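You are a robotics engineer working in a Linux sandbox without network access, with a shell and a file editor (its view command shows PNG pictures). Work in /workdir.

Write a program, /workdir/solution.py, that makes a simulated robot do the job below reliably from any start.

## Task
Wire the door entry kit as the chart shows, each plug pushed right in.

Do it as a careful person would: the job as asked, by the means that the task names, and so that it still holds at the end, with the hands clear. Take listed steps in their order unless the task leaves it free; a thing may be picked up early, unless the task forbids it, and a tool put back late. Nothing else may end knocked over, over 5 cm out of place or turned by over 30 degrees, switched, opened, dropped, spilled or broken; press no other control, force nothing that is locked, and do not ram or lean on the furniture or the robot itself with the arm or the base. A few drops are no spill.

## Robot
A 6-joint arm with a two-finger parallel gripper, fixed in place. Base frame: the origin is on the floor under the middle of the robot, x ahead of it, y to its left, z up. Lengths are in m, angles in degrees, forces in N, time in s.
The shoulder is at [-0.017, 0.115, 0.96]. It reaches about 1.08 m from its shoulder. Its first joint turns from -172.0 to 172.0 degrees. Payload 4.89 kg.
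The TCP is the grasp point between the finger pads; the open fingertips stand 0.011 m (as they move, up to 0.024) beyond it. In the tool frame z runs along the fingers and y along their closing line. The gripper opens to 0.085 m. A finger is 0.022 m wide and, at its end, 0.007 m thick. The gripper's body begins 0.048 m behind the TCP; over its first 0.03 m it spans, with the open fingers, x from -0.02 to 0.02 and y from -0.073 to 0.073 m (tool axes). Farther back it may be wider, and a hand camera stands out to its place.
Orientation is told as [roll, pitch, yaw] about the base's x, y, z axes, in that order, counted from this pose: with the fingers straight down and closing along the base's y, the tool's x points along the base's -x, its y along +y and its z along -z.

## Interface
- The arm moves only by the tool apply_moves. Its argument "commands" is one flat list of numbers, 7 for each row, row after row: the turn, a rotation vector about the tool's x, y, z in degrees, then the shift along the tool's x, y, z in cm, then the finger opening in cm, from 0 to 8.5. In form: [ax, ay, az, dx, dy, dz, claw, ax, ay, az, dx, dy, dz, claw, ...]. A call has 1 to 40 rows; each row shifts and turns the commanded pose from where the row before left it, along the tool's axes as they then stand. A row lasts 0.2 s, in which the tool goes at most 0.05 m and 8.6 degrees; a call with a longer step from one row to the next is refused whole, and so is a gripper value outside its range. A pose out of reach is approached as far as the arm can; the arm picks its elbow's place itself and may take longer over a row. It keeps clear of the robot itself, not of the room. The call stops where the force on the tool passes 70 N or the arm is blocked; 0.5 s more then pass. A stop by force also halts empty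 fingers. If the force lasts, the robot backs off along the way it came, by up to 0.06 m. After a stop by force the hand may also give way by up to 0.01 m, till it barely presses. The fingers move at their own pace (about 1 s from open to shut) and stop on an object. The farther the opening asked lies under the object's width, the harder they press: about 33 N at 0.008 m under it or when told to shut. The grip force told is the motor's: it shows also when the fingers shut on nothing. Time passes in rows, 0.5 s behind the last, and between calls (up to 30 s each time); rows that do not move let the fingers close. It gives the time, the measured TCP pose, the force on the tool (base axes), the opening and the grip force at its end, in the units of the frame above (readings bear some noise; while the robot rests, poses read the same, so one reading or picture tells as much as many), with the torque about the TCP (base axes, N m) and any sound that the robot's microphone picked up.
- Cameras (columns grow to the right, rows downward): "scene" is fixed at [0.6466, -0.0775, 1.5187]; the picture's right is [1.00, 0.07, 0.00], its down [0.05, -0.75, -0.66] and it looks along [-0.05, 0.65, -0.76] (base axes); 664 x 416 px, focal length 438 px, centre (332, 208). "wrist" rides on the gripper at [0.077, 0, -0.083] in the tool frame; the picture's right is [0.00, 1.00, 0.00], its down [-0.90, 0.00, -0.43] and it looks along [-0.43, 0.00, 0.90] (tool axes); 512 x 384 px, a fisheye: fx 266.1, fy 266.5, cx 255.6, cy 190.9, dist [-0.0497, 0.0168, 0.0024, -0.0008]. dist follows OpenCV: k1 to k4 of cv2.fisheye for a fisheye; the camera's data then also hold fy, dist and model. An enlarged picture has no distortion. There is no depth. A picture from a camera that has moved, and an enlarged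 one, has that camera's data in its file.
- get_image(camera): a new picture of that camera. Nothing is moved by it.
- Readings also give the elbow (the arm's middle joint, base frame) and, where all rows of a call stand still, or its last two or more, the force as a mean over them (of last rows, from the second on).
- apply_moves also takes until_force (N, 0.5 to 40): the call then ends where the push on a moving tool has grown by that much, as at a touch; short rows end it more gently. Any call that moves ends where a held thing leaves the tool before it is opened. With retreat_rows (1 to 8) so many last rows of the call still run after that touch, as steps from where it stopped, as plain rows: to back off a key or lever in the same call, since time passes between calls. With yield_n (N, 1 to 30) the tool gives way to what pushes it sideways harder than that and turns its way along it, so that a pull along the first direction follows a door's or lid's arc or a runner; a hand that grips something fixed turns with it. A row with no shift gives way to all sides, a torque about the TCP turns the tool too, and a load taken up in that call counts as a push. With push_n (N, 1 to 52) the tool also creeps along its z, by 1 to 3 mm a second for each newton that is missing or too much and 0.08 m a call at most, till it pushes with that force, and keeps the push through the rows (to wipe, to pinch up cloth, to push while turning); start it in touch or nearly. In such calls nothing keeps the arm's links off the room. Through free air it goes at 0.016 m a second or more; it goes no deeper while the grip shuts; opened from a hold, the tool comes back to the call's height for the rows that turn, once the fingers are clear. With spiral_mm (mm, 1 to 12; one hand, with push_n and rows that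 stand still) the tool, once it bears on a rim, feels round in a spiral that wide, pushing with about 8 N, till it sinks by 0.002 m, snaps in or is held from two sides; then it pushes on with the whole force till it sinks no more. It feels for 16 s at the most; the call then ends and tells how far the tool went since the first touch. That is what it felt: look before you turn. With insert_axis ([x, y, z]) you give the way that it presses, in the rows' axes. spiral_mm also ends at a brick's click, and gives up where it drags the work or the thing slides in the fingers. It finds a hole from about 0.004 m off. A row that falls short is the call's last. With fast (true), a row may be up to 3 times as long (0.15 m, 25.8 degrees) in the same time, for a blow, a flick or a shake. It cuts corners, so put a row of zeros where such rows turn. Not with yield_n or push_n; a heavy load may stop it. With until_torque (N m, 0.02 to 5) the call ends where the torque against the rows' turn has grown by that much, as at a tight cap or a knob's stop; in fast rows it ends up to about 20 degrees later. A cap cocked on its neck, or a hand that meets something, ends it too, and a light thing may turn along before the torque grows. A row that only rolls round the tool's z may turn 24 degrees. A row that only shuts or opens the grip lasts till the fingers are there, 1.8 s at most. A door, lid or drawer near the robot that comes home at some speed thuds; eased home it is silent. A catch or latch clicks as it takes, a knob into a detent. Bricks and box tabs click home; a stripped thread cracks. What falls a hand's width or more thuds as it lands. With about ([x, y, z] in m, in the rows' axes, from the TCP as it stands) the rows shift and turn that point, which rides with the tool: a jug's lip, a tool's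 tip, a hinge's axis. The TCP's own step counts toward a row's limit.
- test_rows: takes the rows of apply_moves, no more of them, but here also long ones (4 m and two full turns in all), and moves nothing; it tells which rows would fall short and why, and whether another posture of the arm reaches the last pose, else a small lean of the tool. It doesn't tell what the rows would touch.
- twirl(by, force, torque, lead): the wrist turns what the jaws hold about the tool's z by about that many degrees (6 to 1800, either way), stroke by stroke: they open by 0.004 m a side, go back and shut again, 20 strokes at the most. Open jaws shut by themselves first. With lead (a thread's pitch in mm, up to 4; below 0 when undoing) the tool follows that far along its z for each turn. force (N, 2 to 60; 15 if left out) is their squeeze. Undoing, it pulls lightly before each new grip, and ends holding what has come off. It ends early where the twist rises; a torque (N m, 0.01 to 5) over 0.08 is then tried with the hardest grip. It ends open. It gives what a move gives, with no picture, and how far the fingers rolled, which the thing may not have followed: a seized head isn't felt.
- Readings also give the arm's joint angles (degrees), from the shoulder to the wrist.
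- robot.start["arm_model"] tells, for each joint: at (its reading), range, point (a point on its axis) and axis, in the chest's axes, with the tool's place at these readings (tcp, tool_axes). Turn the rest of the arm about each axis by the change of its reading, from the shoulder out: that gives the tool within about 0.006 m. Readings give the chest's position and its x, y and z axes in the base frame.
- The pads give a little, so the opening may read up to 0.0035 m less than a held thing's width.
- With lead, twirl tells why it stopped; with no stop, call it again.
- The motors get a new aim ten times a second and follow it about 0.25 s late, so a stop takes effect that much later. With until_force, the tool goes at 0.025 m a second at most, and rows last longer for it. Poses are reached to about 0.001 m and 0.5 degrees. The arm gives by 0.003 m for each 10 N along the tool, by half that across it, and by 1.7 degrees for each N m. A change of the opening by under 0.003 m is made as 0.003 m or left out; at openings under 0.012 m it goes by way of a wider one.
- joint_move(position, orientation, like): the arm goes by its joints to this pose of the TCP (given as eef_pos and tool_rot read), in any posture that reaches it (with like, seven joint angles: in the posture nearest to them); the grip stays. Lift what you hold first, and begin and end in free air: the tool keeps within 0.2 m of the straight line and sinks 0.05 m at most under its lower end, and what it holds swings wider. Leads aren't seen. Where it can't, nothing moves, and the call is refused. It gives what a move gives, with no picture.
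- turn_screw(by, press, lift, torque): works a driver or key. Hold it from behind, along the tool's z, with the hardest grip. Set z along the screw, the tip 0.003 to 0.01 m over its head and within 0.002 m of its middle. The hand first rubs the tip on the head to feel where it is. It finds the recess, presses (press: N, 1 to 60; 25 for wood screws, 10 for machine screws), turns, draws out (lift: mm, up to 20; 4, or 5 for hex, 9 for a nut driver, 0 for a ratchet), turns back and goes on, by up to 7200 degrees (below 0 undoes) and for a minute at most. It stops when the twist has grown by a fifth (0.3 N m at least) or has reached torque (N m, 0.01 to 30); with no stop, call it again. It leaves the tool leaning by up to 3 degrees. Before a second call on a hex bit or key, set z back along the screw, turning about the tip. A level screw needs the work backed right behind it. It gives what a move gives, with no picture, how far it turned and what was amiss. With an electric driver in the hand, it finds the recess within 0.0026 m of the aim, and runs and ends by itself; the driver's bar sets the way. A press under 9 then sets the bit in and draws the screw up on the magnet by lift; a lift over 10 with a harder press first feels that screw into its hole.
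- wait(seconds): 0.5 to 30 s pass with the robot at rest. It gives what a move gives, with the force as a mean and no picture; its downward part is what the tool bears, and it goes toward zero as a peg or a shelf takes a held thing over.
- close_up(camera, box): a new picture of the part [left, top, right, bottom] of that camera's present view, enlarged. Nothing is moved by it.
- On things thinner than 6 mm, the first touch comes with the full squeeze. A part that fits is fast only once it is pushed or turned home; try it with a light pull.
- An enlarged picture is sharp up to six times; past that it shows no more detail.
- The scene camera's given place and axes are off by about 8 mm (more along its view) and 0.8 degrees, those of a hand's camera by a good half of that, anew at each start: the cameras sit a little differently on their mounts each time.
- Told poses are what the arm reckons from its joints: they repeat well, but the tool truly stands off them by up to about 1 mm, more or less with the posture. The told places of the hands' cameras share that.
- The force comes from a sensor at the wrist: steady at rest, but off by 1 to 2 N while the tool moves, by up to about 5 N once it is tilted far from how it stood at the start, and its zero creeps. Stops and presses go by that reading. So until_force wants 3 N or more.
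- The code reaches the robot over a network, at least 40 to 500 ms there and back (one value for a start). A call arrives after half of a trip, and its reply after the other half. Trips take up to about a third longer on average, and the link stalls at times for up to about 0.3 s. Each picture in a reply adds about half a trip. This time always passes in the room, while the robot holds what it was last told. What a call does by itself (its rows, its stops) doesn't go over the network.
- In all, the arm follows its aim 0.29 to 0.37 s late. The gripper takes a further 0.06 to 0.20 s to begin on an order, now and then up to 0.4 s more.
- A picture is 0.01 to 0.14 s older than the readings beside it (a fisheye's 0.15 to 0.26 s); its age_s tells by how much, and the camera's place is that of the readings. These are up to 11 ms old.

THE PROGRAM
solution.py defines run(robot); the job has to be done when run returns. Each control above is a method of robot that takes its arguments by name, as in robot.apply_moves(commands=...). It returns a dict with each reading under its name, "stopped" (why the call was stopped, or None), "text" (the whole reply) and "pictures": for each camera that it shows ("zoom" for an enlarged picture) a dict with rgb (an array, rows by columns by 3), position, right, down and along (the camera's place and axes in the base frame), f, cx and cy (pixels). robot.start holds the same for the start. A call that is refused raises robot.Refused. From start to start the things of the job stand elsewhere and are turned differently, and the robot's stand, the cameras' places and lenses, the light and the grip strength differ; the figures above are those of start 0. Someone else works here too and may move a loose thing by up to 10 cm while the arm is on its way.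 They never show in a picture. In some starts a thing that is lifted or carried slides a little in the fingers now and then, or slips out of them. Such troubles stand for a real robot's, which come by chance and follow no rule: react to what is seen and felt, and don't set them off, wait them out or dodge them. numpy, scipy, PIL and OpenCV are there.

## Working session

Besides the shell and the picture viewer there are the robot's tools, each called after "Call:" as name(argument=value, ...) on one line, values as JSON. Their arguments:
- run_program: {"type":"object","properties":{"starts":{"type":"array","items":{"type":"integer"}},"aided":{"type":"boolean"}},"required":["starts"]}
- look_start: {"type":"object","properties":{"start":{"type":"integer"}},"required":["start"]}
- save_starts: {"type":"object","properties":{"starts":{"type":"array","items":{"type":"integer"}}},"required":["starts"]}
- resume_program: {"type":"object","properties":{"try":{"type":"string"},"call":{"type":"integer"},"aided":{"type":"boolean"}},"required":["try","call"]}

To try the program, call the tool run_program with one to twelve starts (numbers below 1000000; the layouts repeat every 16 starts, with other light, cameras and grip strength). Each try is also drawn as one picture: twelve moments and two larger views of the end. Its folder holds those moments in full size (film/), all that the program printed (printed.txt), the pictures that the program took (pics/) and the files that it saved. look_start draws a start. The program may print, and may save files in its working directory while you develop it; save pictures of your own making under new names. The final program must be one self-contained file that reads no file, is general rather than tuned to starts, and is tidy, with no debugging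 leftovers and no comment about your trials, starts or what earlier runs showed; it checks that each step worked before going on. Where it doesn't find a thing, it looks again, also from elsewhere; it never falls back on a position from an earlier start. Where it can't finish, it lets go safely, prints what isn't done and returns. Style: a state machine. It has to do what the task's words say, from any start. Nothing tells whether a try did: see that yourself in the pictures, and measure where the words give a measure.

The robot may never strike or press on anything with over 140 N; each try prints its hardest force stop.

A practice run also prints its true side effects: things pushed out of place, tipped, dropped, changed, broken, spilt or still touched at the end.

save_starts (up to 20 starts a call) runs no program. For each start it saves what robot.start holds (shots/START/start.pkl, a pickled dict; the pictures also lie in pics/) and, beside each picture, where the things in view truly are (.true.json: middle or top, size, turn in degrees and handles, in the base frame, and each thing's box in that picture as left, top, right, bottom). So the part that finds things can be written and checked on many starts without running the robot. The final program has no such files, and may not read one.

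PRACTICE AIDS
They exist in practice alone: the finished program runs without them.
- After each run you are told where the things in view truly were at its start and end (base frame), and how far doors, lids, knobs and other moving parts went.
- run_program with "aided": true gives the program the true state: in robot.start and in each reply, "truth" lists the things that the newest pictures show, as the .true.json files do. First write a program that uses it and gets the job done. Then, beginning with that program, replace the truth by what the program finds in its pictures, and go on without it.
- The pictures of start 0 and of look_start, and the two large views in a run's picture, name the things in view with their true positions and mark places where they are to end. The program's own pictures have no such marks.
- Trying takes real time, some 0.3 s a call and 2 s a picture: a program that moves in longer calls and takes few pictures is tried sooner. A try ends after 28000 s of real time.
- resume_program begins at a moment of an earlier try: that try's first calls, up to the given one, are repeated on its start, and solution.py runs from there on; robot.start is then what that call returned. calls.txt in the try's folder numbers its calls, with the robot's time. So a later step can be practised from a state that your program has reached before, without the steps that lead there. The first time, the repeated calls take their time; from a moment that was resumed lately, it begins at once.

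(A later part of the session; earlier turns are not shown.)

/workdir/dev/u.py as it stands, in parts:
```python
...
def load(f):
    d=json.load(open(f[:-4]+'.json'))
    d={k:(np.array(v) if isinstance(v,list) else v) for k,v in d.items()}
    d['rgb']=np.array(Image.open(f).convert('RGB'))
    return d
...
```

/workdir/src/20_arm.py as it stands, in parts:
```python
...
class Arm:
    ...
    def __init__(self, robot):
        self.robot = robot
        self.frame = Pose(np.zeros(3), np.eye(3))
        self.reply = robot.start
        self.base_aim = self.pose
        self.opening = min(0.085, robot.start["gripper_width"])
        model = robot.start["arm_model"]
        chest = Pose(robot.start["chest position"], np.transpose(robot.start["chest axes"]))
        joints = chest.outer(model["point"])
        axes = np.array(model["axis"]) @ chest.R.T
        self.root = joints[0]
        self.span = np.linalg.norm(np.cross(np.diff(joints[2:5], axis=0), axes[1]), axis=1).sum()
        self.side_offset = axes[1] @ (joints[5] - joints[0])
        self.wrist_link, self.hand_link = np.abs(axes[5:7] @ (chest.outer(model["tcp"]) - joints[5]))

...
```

Call:
run_program(starts=[46,47,49,51,52,53,54,55,56,57,58,59])

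```text
start 46: the program ran to its end; ended at 1021 s after 508 calls; force stops 0; side effects: none; picture: runs/020_start46/film.png
truly, at the start (base frame, m): red lead middle [0.294, 0.509, 0.743]; red plug middle [0.344, 0.614, 0.747], turned -48.0 degrees; red plug middle [0.404, 0.547, 0.747], turned -48.0 degrees; blue lead middle [0.504, 0.355, 0.744]; blue plug middle [0.552, 0.461, 0.747], turned -47.0 degrees; blue plug middle [0.613, 0.395, 0.747], turned -47.0 degrees; green lead middle [0.296, 0.638, 0.743]; green plug middle [0.338, 0.742, 0.747], turned -41.0 degrees; green plug middle [0.407, 0.683, 0.747], turned -41.0 degrees; yellow lead middle [0.698, 0.1, 0.743]; yellow plug middle [0.692, 0.216, 0.747], turned -20.0 degrees; yellow plug middle [0.777, 0.186, 0.747], turned -20.0 degrees; orange lead middle [0.576, 0.346, 0.743]; orange plug middle [0.608, 0.458, 0.747], turned -39.0 degrees; orange plug middle [0.678, 0.401, 0.747], turned -39.0 degrees; white lead middle [0.444, 0.461, 0.743]
truly, at the end (base frame, m): red lead middle [0.41, 0.606, 0.76]; red plug middle [0.54, 0.596, 0.774], turned -45.0 degrees; red plug middle [0.391, 0.745, 0.774], turned -46.0 degrees; blue lead middle [0.449, 0.554, 0.754]; blue plug middle [0.444, 0.692, 0.774], turned -44.0 degrees; green lead middle [0.479, 0.544, 0.764]; green plug middle [0.616, 0.52, 0.775], turned -45.0 degrees; green plug middle [0.493, 0.643, 0.774], turned -45.0 degrees; yellow lead middle [0.572, 0.431, 0.757]; yellow plug middle [0.565, 0.57, 0.774], turned -45.0 degrees; yellow plug middle [0.715, 0.421, 0.775], turned -45.0 degrees; orange lead middle [0.676, 0.414, 0.758]; orange plug middle [0.764, 0.371, 0.773], turned -45.0 degrees; orange plug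 middle [0.642, 0.494, 0.774], turned -45.0 degrees; white lead middle [0.688, 0.328, 0.756]; white plug middle [0.816, 0.321, 0.774], turned -44.0 degrees
The green plug missed port 4.
All six leads are wired.

start 47: the program ran to its end; ended at 1188 s after 495 calls; force stops 0; side effects: none; picture: runs/020_start47/film.png
truly, at the start (base frame, m): red lead middle [0.342, 0.464, 0.744]; red plug middle [0.357, 0.581, 0.747], turned -31.0 degrees; red plug middle [0.434, 0.534, 0.747], turned -32.0 degrees; blue lead middle [0.491, 0.405, 0.744]; blue plug middle [0.537, 0.511, 0.747], turned -46.0 degrees; blue plug middle [0.599, 0.446, 0.747], turned -46.0 degrees; green lead middle [0.122, 0.67, 0.743]; green plug middle [0.22, 0.732, 0.747], turned -80.0 degrees; green plug middle [0.235, 0.644, 0.747], turned -80.0 degrees; yellow lead middle [0.592, 0.208, 0.743]; yellow plug middle [0.675, 0.29, 0.747], turned -68.0 degrees; yellow plug middle [0.708, 0.206, 0.747], turned -68.0 degrees; orange lead middle [0.468, 0.321, 0.742]; orange plug middle [0.513, 0.428, 0.747], turned -45.0 degrees; orange plug middle [0.576, 0.363, 0.747], turned -46.0 degrees; white lead middle [0.374, 0.469, 0.743]
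truly, at the end (base frame, m): red lead middle [0.363, 0.642, 0.755]; red plug middle [0.356, 0.78, 0.774], turned -44.0 degrees; red plug middle [0.504, 0.632, 0.774], turned -46.0 degrees; blue lead middle [0.413, 0.59, 0.757]; blue plug middle [0.409, 0.728, 0.774], turned -44.0 degrees; blue plug middle [0.555, 0.58, 0.774], turned -45.0 degrees; green lead middle [0.45, 0.546, 0.756]; green plug middle [0.458, 0.678, 0.774], turned -45.0 degrees; green plug middle [0.58, 0.555, 0.774], turned -45.0 degrees; yellow lead middle [0.546, 0.462, 0.76]; yellow plug middle [0.68, 0.457, 0.774], turned -45.0 degrees; yellow plug middle [0.53, 0.606, 0.775], turned -45.0 degrees; orange lead middle [0.6, 0.397, 0.755]; orange plug middle [0.606, 0.53, 0.774], turned -45.0 degrees; orange plug middle [0.729, 0.407, 0.774], turned -46.0 degrees; white lead middle [0.656, 0.366, 0.759]
All six leads are wired.

start 49: the program ran to its end; ended at 1062 s after 495 calls; force stops 0; side effects: none; picture: runs/020_start49/film.png
truly, at the start (base frame, m): red lead middle [0.326, 0.591, 0.743]; red plug middle [0.366, 0.7, 0.747], turned -43.0 degrees; red plug middle [0.432, 0.639, 0.747], turned -43.0 degrees; blue lead middle [0.496, 0.414, 0.743]; blue plug middle [0.545, 0.517, 0.747], turned -47.0 degrees; blue plug middle [0.607, 0.453, 0.747], turned -53.0 degrees; green lead middle [0.227, 0.626, 0.743]; green plug middle [0.223, 0.742, 0.747], turned -21.0 degrees; green plug middle [0.307, 0.711, 0.747], turned -21.0 degrees; yellow lead middle [0.622, 0.188, 0.743]; yellow plug middle [0.688, 0.283, 0.747], turned -58.0 degrees; yellow plug middle [0.737, 0.207, 0.747], turned -58.0 degrees; orange lead middle [0.537, 0.309, 0.743];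 orange plug middle [0.62, 0.394, 0.747], turned -63.0 degrees; orange plug middle [0.65, 0.31, 0.747], turned -68.0 degrees; white lead middle [0.388, 0.428, 0.743]
truly, at the end (base frame, m): red lead middle [0.362, 0.659, 0.757]; red plug middle [0.504, 0.632, 0.774], turned -44.0 degrees; red plug middle [0.356, 0.781, 0.774], turned -46.0 degrees; blue lead middle [0.413, 0.59, 0.755]; blue plug middle [0.408, 0.728, 0.774], turned -44.0 degrees; blue plug middle [0.555, 0.581, 0.774], turned -45.0 degrees; green lead middle [0.481, 0.593, 0.76]; green plug middle [0.581, 0.556, 0.775], turned -45.0 degrees; green plug middle [0.457, 0.678, 0.773], turned -45.0 degrees; yellow lead middle [0.546, 0.464, 0.758]; yellow plug middle [0.68, 0.457, 0.774], turned -45.0 degrees; yellow plug middle [0.53, 0.606, 0.774], turned -45.0 degrees; orange lead middle [0.639, 0.424, 0.753]; orange plug middle [0.729, 0.406, 0.774], turned -44.0 degrees; orange plug middle [0.606, 0.53, 0.774], turned -45.0 degrees; white lead middle [0.651, 0.362, 0.757]
All six leads are wired.

start 51: the program ran to its end; ended at 1178 s after 505 calls; force stops 0; side effects: none; picture: runs/020_start51/film.png
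truly, at the start (base frame, m): red lead middle [0.409, 0.431, 0.744]; red plug middle [0.462, 0.541, 0.747], turned -47.0 degrees; red plug middle [0.517, 0.461, 0.747], turned -47.0 degrees; blue lead middle [0.591, 0.322, 0.743]; blue plug middle [0.607, 0.437, 0.747], turned -31.0 degrees; blue plug middle [0.685, 0.391, 0.747], turned -31.0 degrees; green lead middle [0.33, 0.589, 0.743]; green plug middle [0.407, 0.676, 0.747], turned -64.0 degrees; green plug middle [0.446, 0.595, 0.747], turned -64.0 degrees; yellow lead middle [0.664, 0.101, 0.741]; yellow plug middle [0.726, 0.199, 0.747], turned -55.0 degrees; yellow plug middle [0.778, 0.125, 0.747], turned -55.0 degrees; orange lead middle [0.675, 0.247, 0.743]; orange plug middle [0.712, 0.357, 0.747], turned -41.0 degrees; orange plug middle [0.78, 0.298, 0.747], turned -41.0 degrees; white lead middle [0.497, 0.431, 0.743]
truly, at the end (base frame, m): red lead middle [0.434, 0.584, 0.759]; red plug middle [0.575, 0.561, 0.774], turned -45.0 degrees; red plug middle [0.427, 0.71, 0.775], turned -45.0 degrees; blue lead middle [0.486, 0.518, 0.754]; blue plug middle [0.479, 0.657, 0.774], turned -44.0 degrees; blue plug middle [0.626, 0.51, 0.774], turned -45.0 degrees; green lead middle [0.566, 0.525, 0.759]; green plug middle [0.651, 0.484, 0.775], turned -45.0 degrees; green plug middle [0.528, 0.608, 0.774], turned -45.0 degrees; yellow lead middle [0.611, 0.392, 0.759]; yellow plug middle [0.601, 0.536, 0.775], turned -45.0 degrees; yellow plug middle [0.751, 0.386, 0.774], turned -46.0 degrees; orange lead middle [0.67, 0.326, 0.757]; orange plug middle [0.677, 0.459, 0.775], turned -44.0 degrees; orange plug middle [0.8, 0.336, 0.774], turned -46.0 degrees; white lead middle [0.708, 0.293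, 0.758]
All six leads are wired.

start 52: the program ran to its end; ended at 1078 s after 545 calls; force stops 0; side effects: none; picture: runs/020_start52/film.png
truly, at the start (base frame, m): red lead middle [0.418, 0.551, 0.743]; red plug middle [0.476, 0.651, 0.747], turned -53.0 degrees; red plug middle [0.53, 0.58, 0.747], turned -53.0 degrees; blue lead middle [0.567, 0.435, 0.744]; blue plug middle [0.612, 0.542, 0.747], turned -46.0 degrees; blue plug middle [0.675, 0.477, 0.747], turned -46.0 degrees; green lead middle [0.362, 0.712, 0.743]; green plug middle [0.428, 0.808, 0.747], turned -58.0 degrees; green plug middle [0.477, 0.732, 0.747], turned -58.0 degrees; yellow lead middle [0.811, 0.236, 0.743]; yellow plug middle [0.887, 0.323, 0.747], turned -64.0 degrees; yellow plug middle [0.927, 0.242, 0.747], turned -64.0 degrees; orange lead middle [0.629, 0.344, 0.743]; orange plug middle [0.701, 0.435, 0.747], turned -61.0 degrees; orange plug middle [0.744, 0.356, 0.747], turned -61.0 degrees; white lead middle [0.543, 0.471, 0.743]
truly, at the end (base frame, m): red lead middle [0.505, 0.639, 0.757]; red plug middle [0.497, 0.78, 0.775], turned -44.0 degrees; red plug middle [0.645, 0.632, 0.774], turned -46.0 degrees; blue lead middle [0.558, 0.586, 0.756]; blue plug middle [0.55, 0.728, 0.774], turned -44.0 degrees; blue plug middle [0.696, 0.581, 0.774], turned -46.0 degrees; green lead middle [0.588, 0.549, 0.758]; green plug middle [0.599, 0.678, 0.775], turned -45.0 degrees; green plug middle [0.722, 0.555, 0.775], turned -45.0 degrees; yellow lead middle [0.69, 0.464, 0.758]; yellow plug middle [0.821, 0.456, 0.774], turned -44.0 degrees; yellow plug middle [0.671, 0.606, 0.774], turned -45.0 degrees; orange lead middle [0.794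, 0.44, 0.754]; orange plug middle [0.87, 0.406, 0.774], turned -45.0 degrees; orange plug middle [0.747, 0.529, 0.774], turned -45.0 degrees; white lead middle [0.777, 0.369, 0.758]
The red plug has slid in the fingers.
The red plug missed POWER.
The red plug missed POWER.
The red plug is set down again.
All six leads are wired.

start 53: the program ran to its end; ended at 1100 s after 554 calls; force stops 0; side effects: none; picture: runs/020_start53/film.png
truly, at the start (base frame, m): red lead middle [0.371, 0.59, 0.744]; red plug middle [0.429, 0.692, 0.747], turned -50.0 degrees; red plug middle [0.481, 0.622, 0.747], turned -53.0 degrees; blue lead middle [0.531, 0.399, 0.743]; blue plug middle [0.589, 0.5, 0.747], turned -53.0 degrees; blue plug middle [0.643, 0.428, 0.747], turned -53.0 degrees; green lead middle [0.374, 0.612, 0.743]; green plug middle [0.393, 0.72, 0.747], turned -39.0 degrees; green plug middle [0.479, 0.677, 0.747], turned -36.0 degrees; yellow lead middle [0.636, 0.233, 0.743]; yellow plug middle [0.667, 0.345, 0.747], turned -38.0 degrees; yellow plug middle [0.737, 0.289, 0.747], turned -38.0 degrees; orange lead middle [0.658, 0.342, 0.743]; orange plug middle [0.734, 0.43, 0.747], turned -64.0 degrees; orange plug middle [0.774, 0.349, 0.747], turned -64.0 degrees; white lead middle [0.487, 0.437, 0.744]
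truly, at the end (base frame, m): red lead middle [0.436, 0.639, 0.755]; red plug middle [0.427, 0.78, 0.774], turned -44.0 degrees; red plug middle [0.575, 0.632, 0.774], turned -46.0 degrees; blue lead middle [0.483, 0.591, 0.756]; blue plug middle [0.479, 0.728, 0.774], turned -44.0 degrees; blue plug middle [0.626, 0.581, 0.774], turned -46.0 degrees; green lead middle [0.553, 0.545, 0.765]; green plug middle [0.651, 0.555, 0.775], turned -45.0 degrees; green plug middle [0.528, 0.678, 0.774], turned -45.0 degrees; yellow lead middle [0.609, 0.464, 0.756]; yellow plug middle [0.601, 0.606, 0.774], turned -44.0 degrees; yellow plug middle [0.75, 0.456, 0.774], turned -46.0 degrees; orange lead middle [0.715, 0.417, 0.765]; orange plug middle [0.799, 0.406, 0.773], turned -45.0 degrees; orange plug middle [0.676, 0.53, 0.774], turned -45.0 degrees; white lead middle [0.723, 0.362, 0.755]
The orange plug is set down again.
All six leads are wired.

start 54: the program ran to its end; ended at 993 s after 507 calls; force stops 0; side effects: none; picture: runs/020_start54/film.png
truly, at the start (base frame, m): red lead middle [0.267, 0.639, 0.743]; red plug middle [0.335, 0.734, 0.747], turned -59.0 degrees; red plug middle [0.382, 0.657, 0.747], turned -59.0 degrees; blue lead middle [0.461, 0.509, 0.744]; blue plug middle [0.464, 0.625, 0.747], turned -26.0 degrees; blue plug middle [0.548, 0.589, 0.747], turned -25.0 degrees; green lead middle [0.245, 0.725, 0.744]; green plug middle [0.213, 0.837, 0.747], turned -7.0 degrees; green plug middle [0.302, 0.825, 0.747], turned -7.0 degrees; yellow lead middle [0.68, 0.315, 0.743]; yellow plug middle [0.748, 0.41, 0.747], turned -58.0 degrees; yellow plug middle [0.795, 0.334, 0.747], turned -58.0 degrees; orange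 lead middle [0.563, 0.41, 0.743]; orange plug middle [0.642, 0.496, 0.747], turned -65.0 degrees; orange plug middle [0.679, 0.414, 0.747], turned -65.0 degrees; white lead middle [0.414, 0.577, 0.743]
truly, at the end (base frame, m): red lead middle [0.36, 0.725, 0.762]; red plug middle [0.505, 0.703, 0.774], turned -45.0 degrees; red plug middle [0.356, 0.851, 0.774], turned -45.0 degrees; blue lead middle [0.415, 0.659, 0.755]; blue plug middle [0.409, 0.798, 0.774], turned -44.0 degrees; blue plug middle [0.555, 0.652, 0.774], turned -46.0 degrees; green lead middle [0.448, 0.618, 0.756]; green plug middle [0.458, 0.749, 0.774], turned -44.0 degrees; green plug middle [0.581, 0.626, 0.774], turned -46.0 degrees; yellow lead middle [0.545, 0.535, 0.759]; yellow plug middle [0.68, 0.527, 0.774], turned -45.0 degrees; yellow plug middle [0.53, 0.677, 0.775], turned -45.0 degrees; orange lead middle [0.6, 0.467, 0.754]; orange plug middle [0.606, 0.601, 0.774], turned -45.0 degrees; orange plug middle [0.729, 0.478, 0.774], turned -46.0 degrees; white lead middle [0.635, 0.438, 0.76]
The white plug has slid in the fingers.
All six leads are wired.

start 55: the program ran to its end; ended at 1006 s after 488 calls; force stops 0; side effects: none; picture: runs/020_start55/film.png
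truly, at the start (base frame, m): red lead middle [0.367, 0.511, 0.741]; red plug middle [0.4, 0.621, 0.747], turned -41.0 degrees; red plug middle [0.471, 0.565, 0.747], turned -40.0 degrees; blue lead middle [0.555, 0.466, 0.743]; blue plug middle [0.598, 0.574, 0.747], turned -45.0 degrees; blue plug middle [0.662, 0.511, 0.747], turned -45.0 degrees; green lead middle [0.313, 0.611, 0.742]; green plug middle [0.306, 0.727, 0.747], turned -19.0 degrees; green plug middle [0.391, 0.697, 0.747], turned -19.0 degrees; yellow lead middle [0.744, 0.206, 0.743]; yellow plug middle [0.718, 0.32, 0.747], turned -10.0 degrees; yellow plug middle [0.807, 0.303, 0.747], turned -10.0 degrees; orange lead middle [0.633, 0.326, 0.743]; orange plug middle [0.644, 0.441, 0.747], turned -28.0 degrees; orange plug middle [0.723, 0.398, 0.747], turned -28.0 degrees; white lead middle [0.441, 0.549, 0.743]
truly, at the end (base frame, m): red lead middle [0.434, 0.734, 0.756]; red plug middle [0.575, 0.702, 0.774], turned -44.0 degrees; red plug middle [0.426, 0.851, 0.773], turned -46.0 degrees; blue lead middle [0.485, 0.66, 0.755]; blue plug middle [0.479, 0.798, 0.774], turned -44.0 degrees; blue plug middle [0.626, 0.652, 0.774], turned -46.0 degrees; green lead middle [0.553, 0.663, 0.76]; green plug middle [0.651, 0.626, 0.774], turned -45.0 degrees; green plug middle [0.528, 0.749, 0.774], turned -45.0 degrees; yellow lead middle [0.607, 0.55, 0.759]; yellow plug middle [0.75, 0.526, 0.774], turned -45.0 degrees; yellow plug middle [0.6, 0.676, 0.774], turned -45.0 degrees; orange lead middle [0.669, 0.469, 0.755]; orange plug middle [0.677, 0.601, 0.774], turned -45.0 degrees; orange plug middle [0.8, 0.478, 0.774], turned -45.0 degrees; white lead middle [0.711, 0.433, 0.757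]
The red plug has slid in the fingers.
All six leads are wired.

start 56: the program ran to its end; ended at 1160 s after 539 calls; force stops 0; side effects: none; picture: runs/020_start56/film.png
truly, at the start (base frame, m): red lead middle [0.444, 0.562, 0.744]; red plug middle [0.477, 0.674, 0.747], turned -39.0 degrees; red plug middle [0.547, 0.617, 0.747], turned -39.0 degrees; blue lead middle [0.562, 0.399, 0.744]; blue plug middle [0.571, 0.515, 0.747], turned -29.0 degrees; blue plug middle [0.649, 0.475, 0.747], turned -26.0 degrees; green lead middle [0.359, 0.518, 0.743]; green plug middle [0.364, 0.634, 0.747], turned -25.0 degrees; green plug middle [0.446, 0.596, 0.747], turned -25.0 degrees; yellow lead middle [0.779, 0.172, 0.743]; yellow plug middle [0.846, 0.269, 0.747], turned -58.0 degrees; yellow plug middle [0.893, 0.191, 0.747], turned -58.0 degrees; orange lead middle [0.693, 0.238, 0.743]; orange plug middle [0.723, 0.349, 0.747], turned -36.0 degrees; orange plug middle [0.795, 0.296, 0.747], turned -38.0 degrees; white lead middle [0.591, 0.421, 0.743]
truly, at the end (base frame, m): red lead middle [0.468, 0.606, 0.755]; red plug middle [0.462, 0.745, 0.774], turned -44.0 degrees; red plug middle [0.61, 0.596, 0.774], turned -46.0 degrees; blue lead middle [0.521, 0.553, 0.755]; blue plug middle [0.514, 0.692, 0.774], turned -44.0 degrees; blue plug middle [0.661, 0.546, 0.774], turned -46.0 degrees; green lead middle [0.553, 0.513, 0.755]; green plug middle [0.564, 0.643, 0.774], turned -44.0 degrees; green plug middle [0.686, 0.52, 0.774], turned -46.0 degrees; yellow lead middle [0.644, 0.457, 0.759]; yellow plug middle [0.785, 0.421, 0.773], turned -46.0 degrees; yellow plug middle [0.636, 0.571, 0.774], turned -45.0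 degrees; orange lead middle [0.702, 0.364, 0.755]; orange plug middle [0.712, 0.494, 0.773], turned -45.0 degrees; orange plug middle [0.834, 0.371, 0.774], turned -45.0 degrees; white lead middle [0.744, 0.33, 0.756]
All six leads are wired.

start 57: the program ran to its end; ended at 1051 s after 502 calls; force stops 0; side effects: none; picture: runs/020_start57/film.png
truly, at the start (base frame, m): red lead middle [0.345, 0.419, 0.743]; red plug middle [0.375, 0.532, 0.747], turned -38.0 degrees; red plug middle [0.446, 0.477, 0.747], turned -38.0 degrees; blue lead middle [0.489, 0.428, 0.743]; blue plug middle [0.513, 0.542, 0.747], turned -35.0 degrees; blue plug middle [0.587, 0.491, 0.747], turned -35.0 degrees; green lead middle [0.243, 0.706, 0.743]; green plug middle [0.288, 0.813, 0.747], turned -46.0 degrees; green plug middle [0.351, 0.749, 0.747], turned -46.0 degrees; yellow lead middle [0.779, 0.156, 0.743]; yellow plug middle [0.751, 0.269, 0.747], turned -9.0 degrees; yellow plug middle [0.84, 0.255, 0.747], turned -9.0 degrees; orange lead middle [0.547, 0.298, 0.743]; orange plug middle [0.575, 0.41, 0.747], turned -37.0 degrees; orange plug middle [0.647, 0.356, 0.747], turned -37.0 degrees; white lead middle [0.405, 0.435, 0.744]
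truly, at the end (base frame, m): red lead middle [0.397, 0.617, 0.756]; red plug middle [0.539, 0.596, 0.774], turned -45.0 degrees; red plug middle [0.39, 0.744, 0.774], turned -45.0 degrees; blue lead middle [0.449, 0.554, 0.755]; blue plug middle [0.444, 0.693, 0.774], turned -44.0 degrees; blue plug middle [0.59, 0.546, 0.774], turned -45.0 degrees; green lead middle [0.485, 0.511, 0.756]; green plug middle [0.493, 0.643, 0.774], turned -45.0 degrees; green plug middle [0.616, 0.52, 0.774], turned -45.0 degrees; yellow lead middle [0.58, 0.427, 0.759]; yellow plug middle [0.715, 0.421, 0.773], turned -45.0 degrees; yellow plug middle [0.565, 0.571, 0.774], turned -45.0 degrees; orange lead middle [0.633, 0.363, 0.753]; orange plug middle [0.641, 0.494, 0.774], turned -44.0 degrees; orange plug middle [0.764, 0.372, 0.774], turned -46.0 degrees; white lead middle [0.683, 0.328, 0.76]
All six leads are wired.

start 58: the program ran to its end; ended at 1071 s after 524 calls; force stops 0; side effects: none; picture: runs/020_start58/film.png
truly, at the start (base frame, m): red lead middle [0.283, 0.681, 0.744]; red plug middle [0.381, 0.754, 0.747], turned -73.0 degrees; red plug middle [0.391, 0.665, 0.747], turned -72.0 degrees; blue lead middle [0.523, 0.541, 0.744]; blue plug middle [0.591, 0.634, 0.747], turned -59.0 degrees; blue plug middle [0.639, 0.557, 0.747], turned -60.0 degrees; green lead middle [0.273, 0.683, 0.745]; green plug middle [0.21, 0.777, 0.747], turned 2.0 degrees; green plug middle [0.337, 0.801, 0.747], turned -10.0 degrees; yellow lead middle [0.61, 0.291, 0.741]; yellow plug middle [0.643, 0.402, 0.747], turned -40.0 degrees; yellow plug middle [0.713, 0.345, 0.747], turned -40.0 degrees; orange lead middle [0.489, 0.451, 0.744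]; orange plug middle [0.556, 0.547, 0.747], turned -57.0 degrees; orange plug middle [0.604, 0.469, 0.747], turned -58.0 degrees; white lead middle [0.456, 0.608, 0.744]
truly, at the end (base frame, m): red lead middle [0.402, 0.744, 0.756]; red plug middle [0.392, 0.886, 0.774], turned -44.0 degrees; red plug middle [0.54, 0.738, 0.774], turned -46.0 degrees; blue lead middle [0.449, 0.696, 0.756]; blue plug middle [0.444, 0.834, 0.774], turned -44.0 degrees; blue plug middle [0.591, 0.687, 0.774], turned -46.0 degrees; green lead middle [0.483, 0.654, 0.756]; green plug middle [0.493, 0.784, 0.774], turned -44.0 degrees; green plug middle [0.616, 0.662, 0.774], turned -45.0 degrees; yellow lead middle [0.572, 0.573, 0.758]; yellow plug middle [0.566, 0.712, 0.774], turned -44.0 degrees; yellow plug middle [0.715, 0.563, 0.775], turned -45.0 degrees; orange lead middle [0.675, 0.539, 0.756]; orange plug middle [0.765, 0.513, 0.774], turned -45.0 degrees; orange plug middle [0.642, 0.636, 0.775], turned -45.0 degrees; white lead middle [0.673, 0.475, 0.764]
The white plug is set down again.
All six leads are wired.

start 59: the program ran to its end; ended at 1117 s after 508 calls; force stops 0; side effects: none; picture: runs/020_start59/film.png
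truly, at the start (base frame, m): red lead middle [0.398, 0.388, 0.743]; red plug middle [0.435, 0.496, 0.747], turned -41.0 degrees; red plug middle [0.504, 0.439, 0.747], turned -45.0 degrees; blue lead middle [0.582, 0.303, 0.743]; blue plug middle [0.59, 0.419, 0.747], turned -27.0 degrees; blue plug middle [0.67, 0.378, 0.747], turned -27.0 degrees; green lead middle [0.289, 0.599, 0.743]; green plug middle [0.347, 0.699, 0.747], turned -53.0 degrees; green plug middle [0.402, 0.628, 0.747], turned -53.0 degrees; yellow lead middle [0.801, 0.153, 0.743]; yellow plug middle [0.834, 0.264, 0.747], turned -39.0 degrees; yellow plug middle [0.904, 0.207, 0.747], turned -39.0 degrees; orange lead middle [0.688, 0.188, 0.743]; orange plug middle [0.683, 0.304, 0.747], turned -20.0 degrees; orange plug middle [0.767, 0.273, 0.747], turned -20.0 degrees; white lead middle [0.465, 0.428, 0.743]
truly, at the end (base frame, m): red lead middle [0.436, 0.583, 0.757]; red plug middle [0.575, 0.56, 0.774], turned -44.0 degrees; red plug middle [0.427, 0.71, 0.774], turned -46.0 degrees; blue lead middle [0.485, 0.519, 0.754]; blue plug middle [0.479, 0.657, 0.774], turned -44.0 degrees; blue plug middle [0.626, 0.51, 0.774], turned -46.0 degrees; green lead middle [0.538, 0.522, 0.769]; green plug middle [0.651, 0.484, 0.774], turned -45.0 degrees; green plug middle [0.529, 0.608, 0.774], turned -45.0 degrees; yellow lead middle [0.611, 0.392, 0.759]; yellow plug middle [0.601, 0.536, 0.774], turned -45.0 degrees; yellow plug middle [0.75, 0.386, 0.774], turned -46.0 degrees; orange lead middle [0.667, 0.328, 0.754]; orange plug middle [0.677, 0.459, 0.774], turned -44.0 degrees; orange plug middle [0.8, 0.336, 0.774], turned -46.0 degrees; white lead middle [0.717, 0.293,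 0.761]
All six leads are wired.
```

```bash
cd /workdir && cat > dev/ends.py <<'E'
import sys,glob,re
from dev.u import *
rows=[]
for d in sorted(glob.glob('runs/'+sys.argv[1])):
    L=sorted(glob.glob(d+'/pics/*_zoom.png'),key=lambda f:int(f.split('/')[-1].split('_')[0]))[-12:]
    L.sort(key=lambda f:-(load(f)['position']@[1,-1,0]))
    ims=[np.array(Image.open(f).convert('RGB').crop((126,130,386,512)).resize((130,191),Image.LANCZOS)) for f in L]
    r=np.hstack(ims); cv2.putText(r,d.split('start')[1],(2,20),0,0.7,(255,255,255),2); rows.append(r)
h=(len(rows)+1)//2
Image.fromarray(np.vstack(rows[:h])).save('/tmp/e1.png'); Image.fromarray(np.vstack(rows[h:])).save('/tmp/e2.png')
E
python3 dev/ends.py '020_*'; for d in runs/020_*; do echo $d $(cat $d/printed.txt | tr '\n' ' ') $(tail -1 $d/calls.txt); done
```

```text
runs/020_start46 The green plug missed port 4. All six leads are wired. 508 1020.5 s apply_moves
runs/020_start47 All six leads are wired. 495 1188.3 s apply_moves
runs/020_start49 All six leads are wired. 495 1061.9 s apply_moves
runs/020_start51 All six leads are wired. 505 1177.8 s apply_moves
runs/020_start52 The red plug has slid in the fingers. The red plug missed POWER. The red plug missed POWER. The red plug is set down again. All six leads are wired. 545 1078.1 s apply_moves
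runs/020_start53 The orange plug is set down again. All six leads are wired. 554 1100.1 s apply_moves
runs/020_start54 The white plug has slid in the fingers. All six leads are wired. 507 993.0 s apply_moves
runs/020_start55 The red plug has slid in the fingers. All six leads are wired. 488 1006.0 s apply_moves
runs/020_start56 All six leads are wired. 539 1159.7 s apply_moves
runs/020_start57 All six leads are wired. 502 1050.8 s apply_moves
runs/020_start58 The white plug is set down again. All six leads are wired. 524 1070.6 s apply_moves
runs/020_start59 All six leads are wired. 508 1117.1 s apply_moves
```

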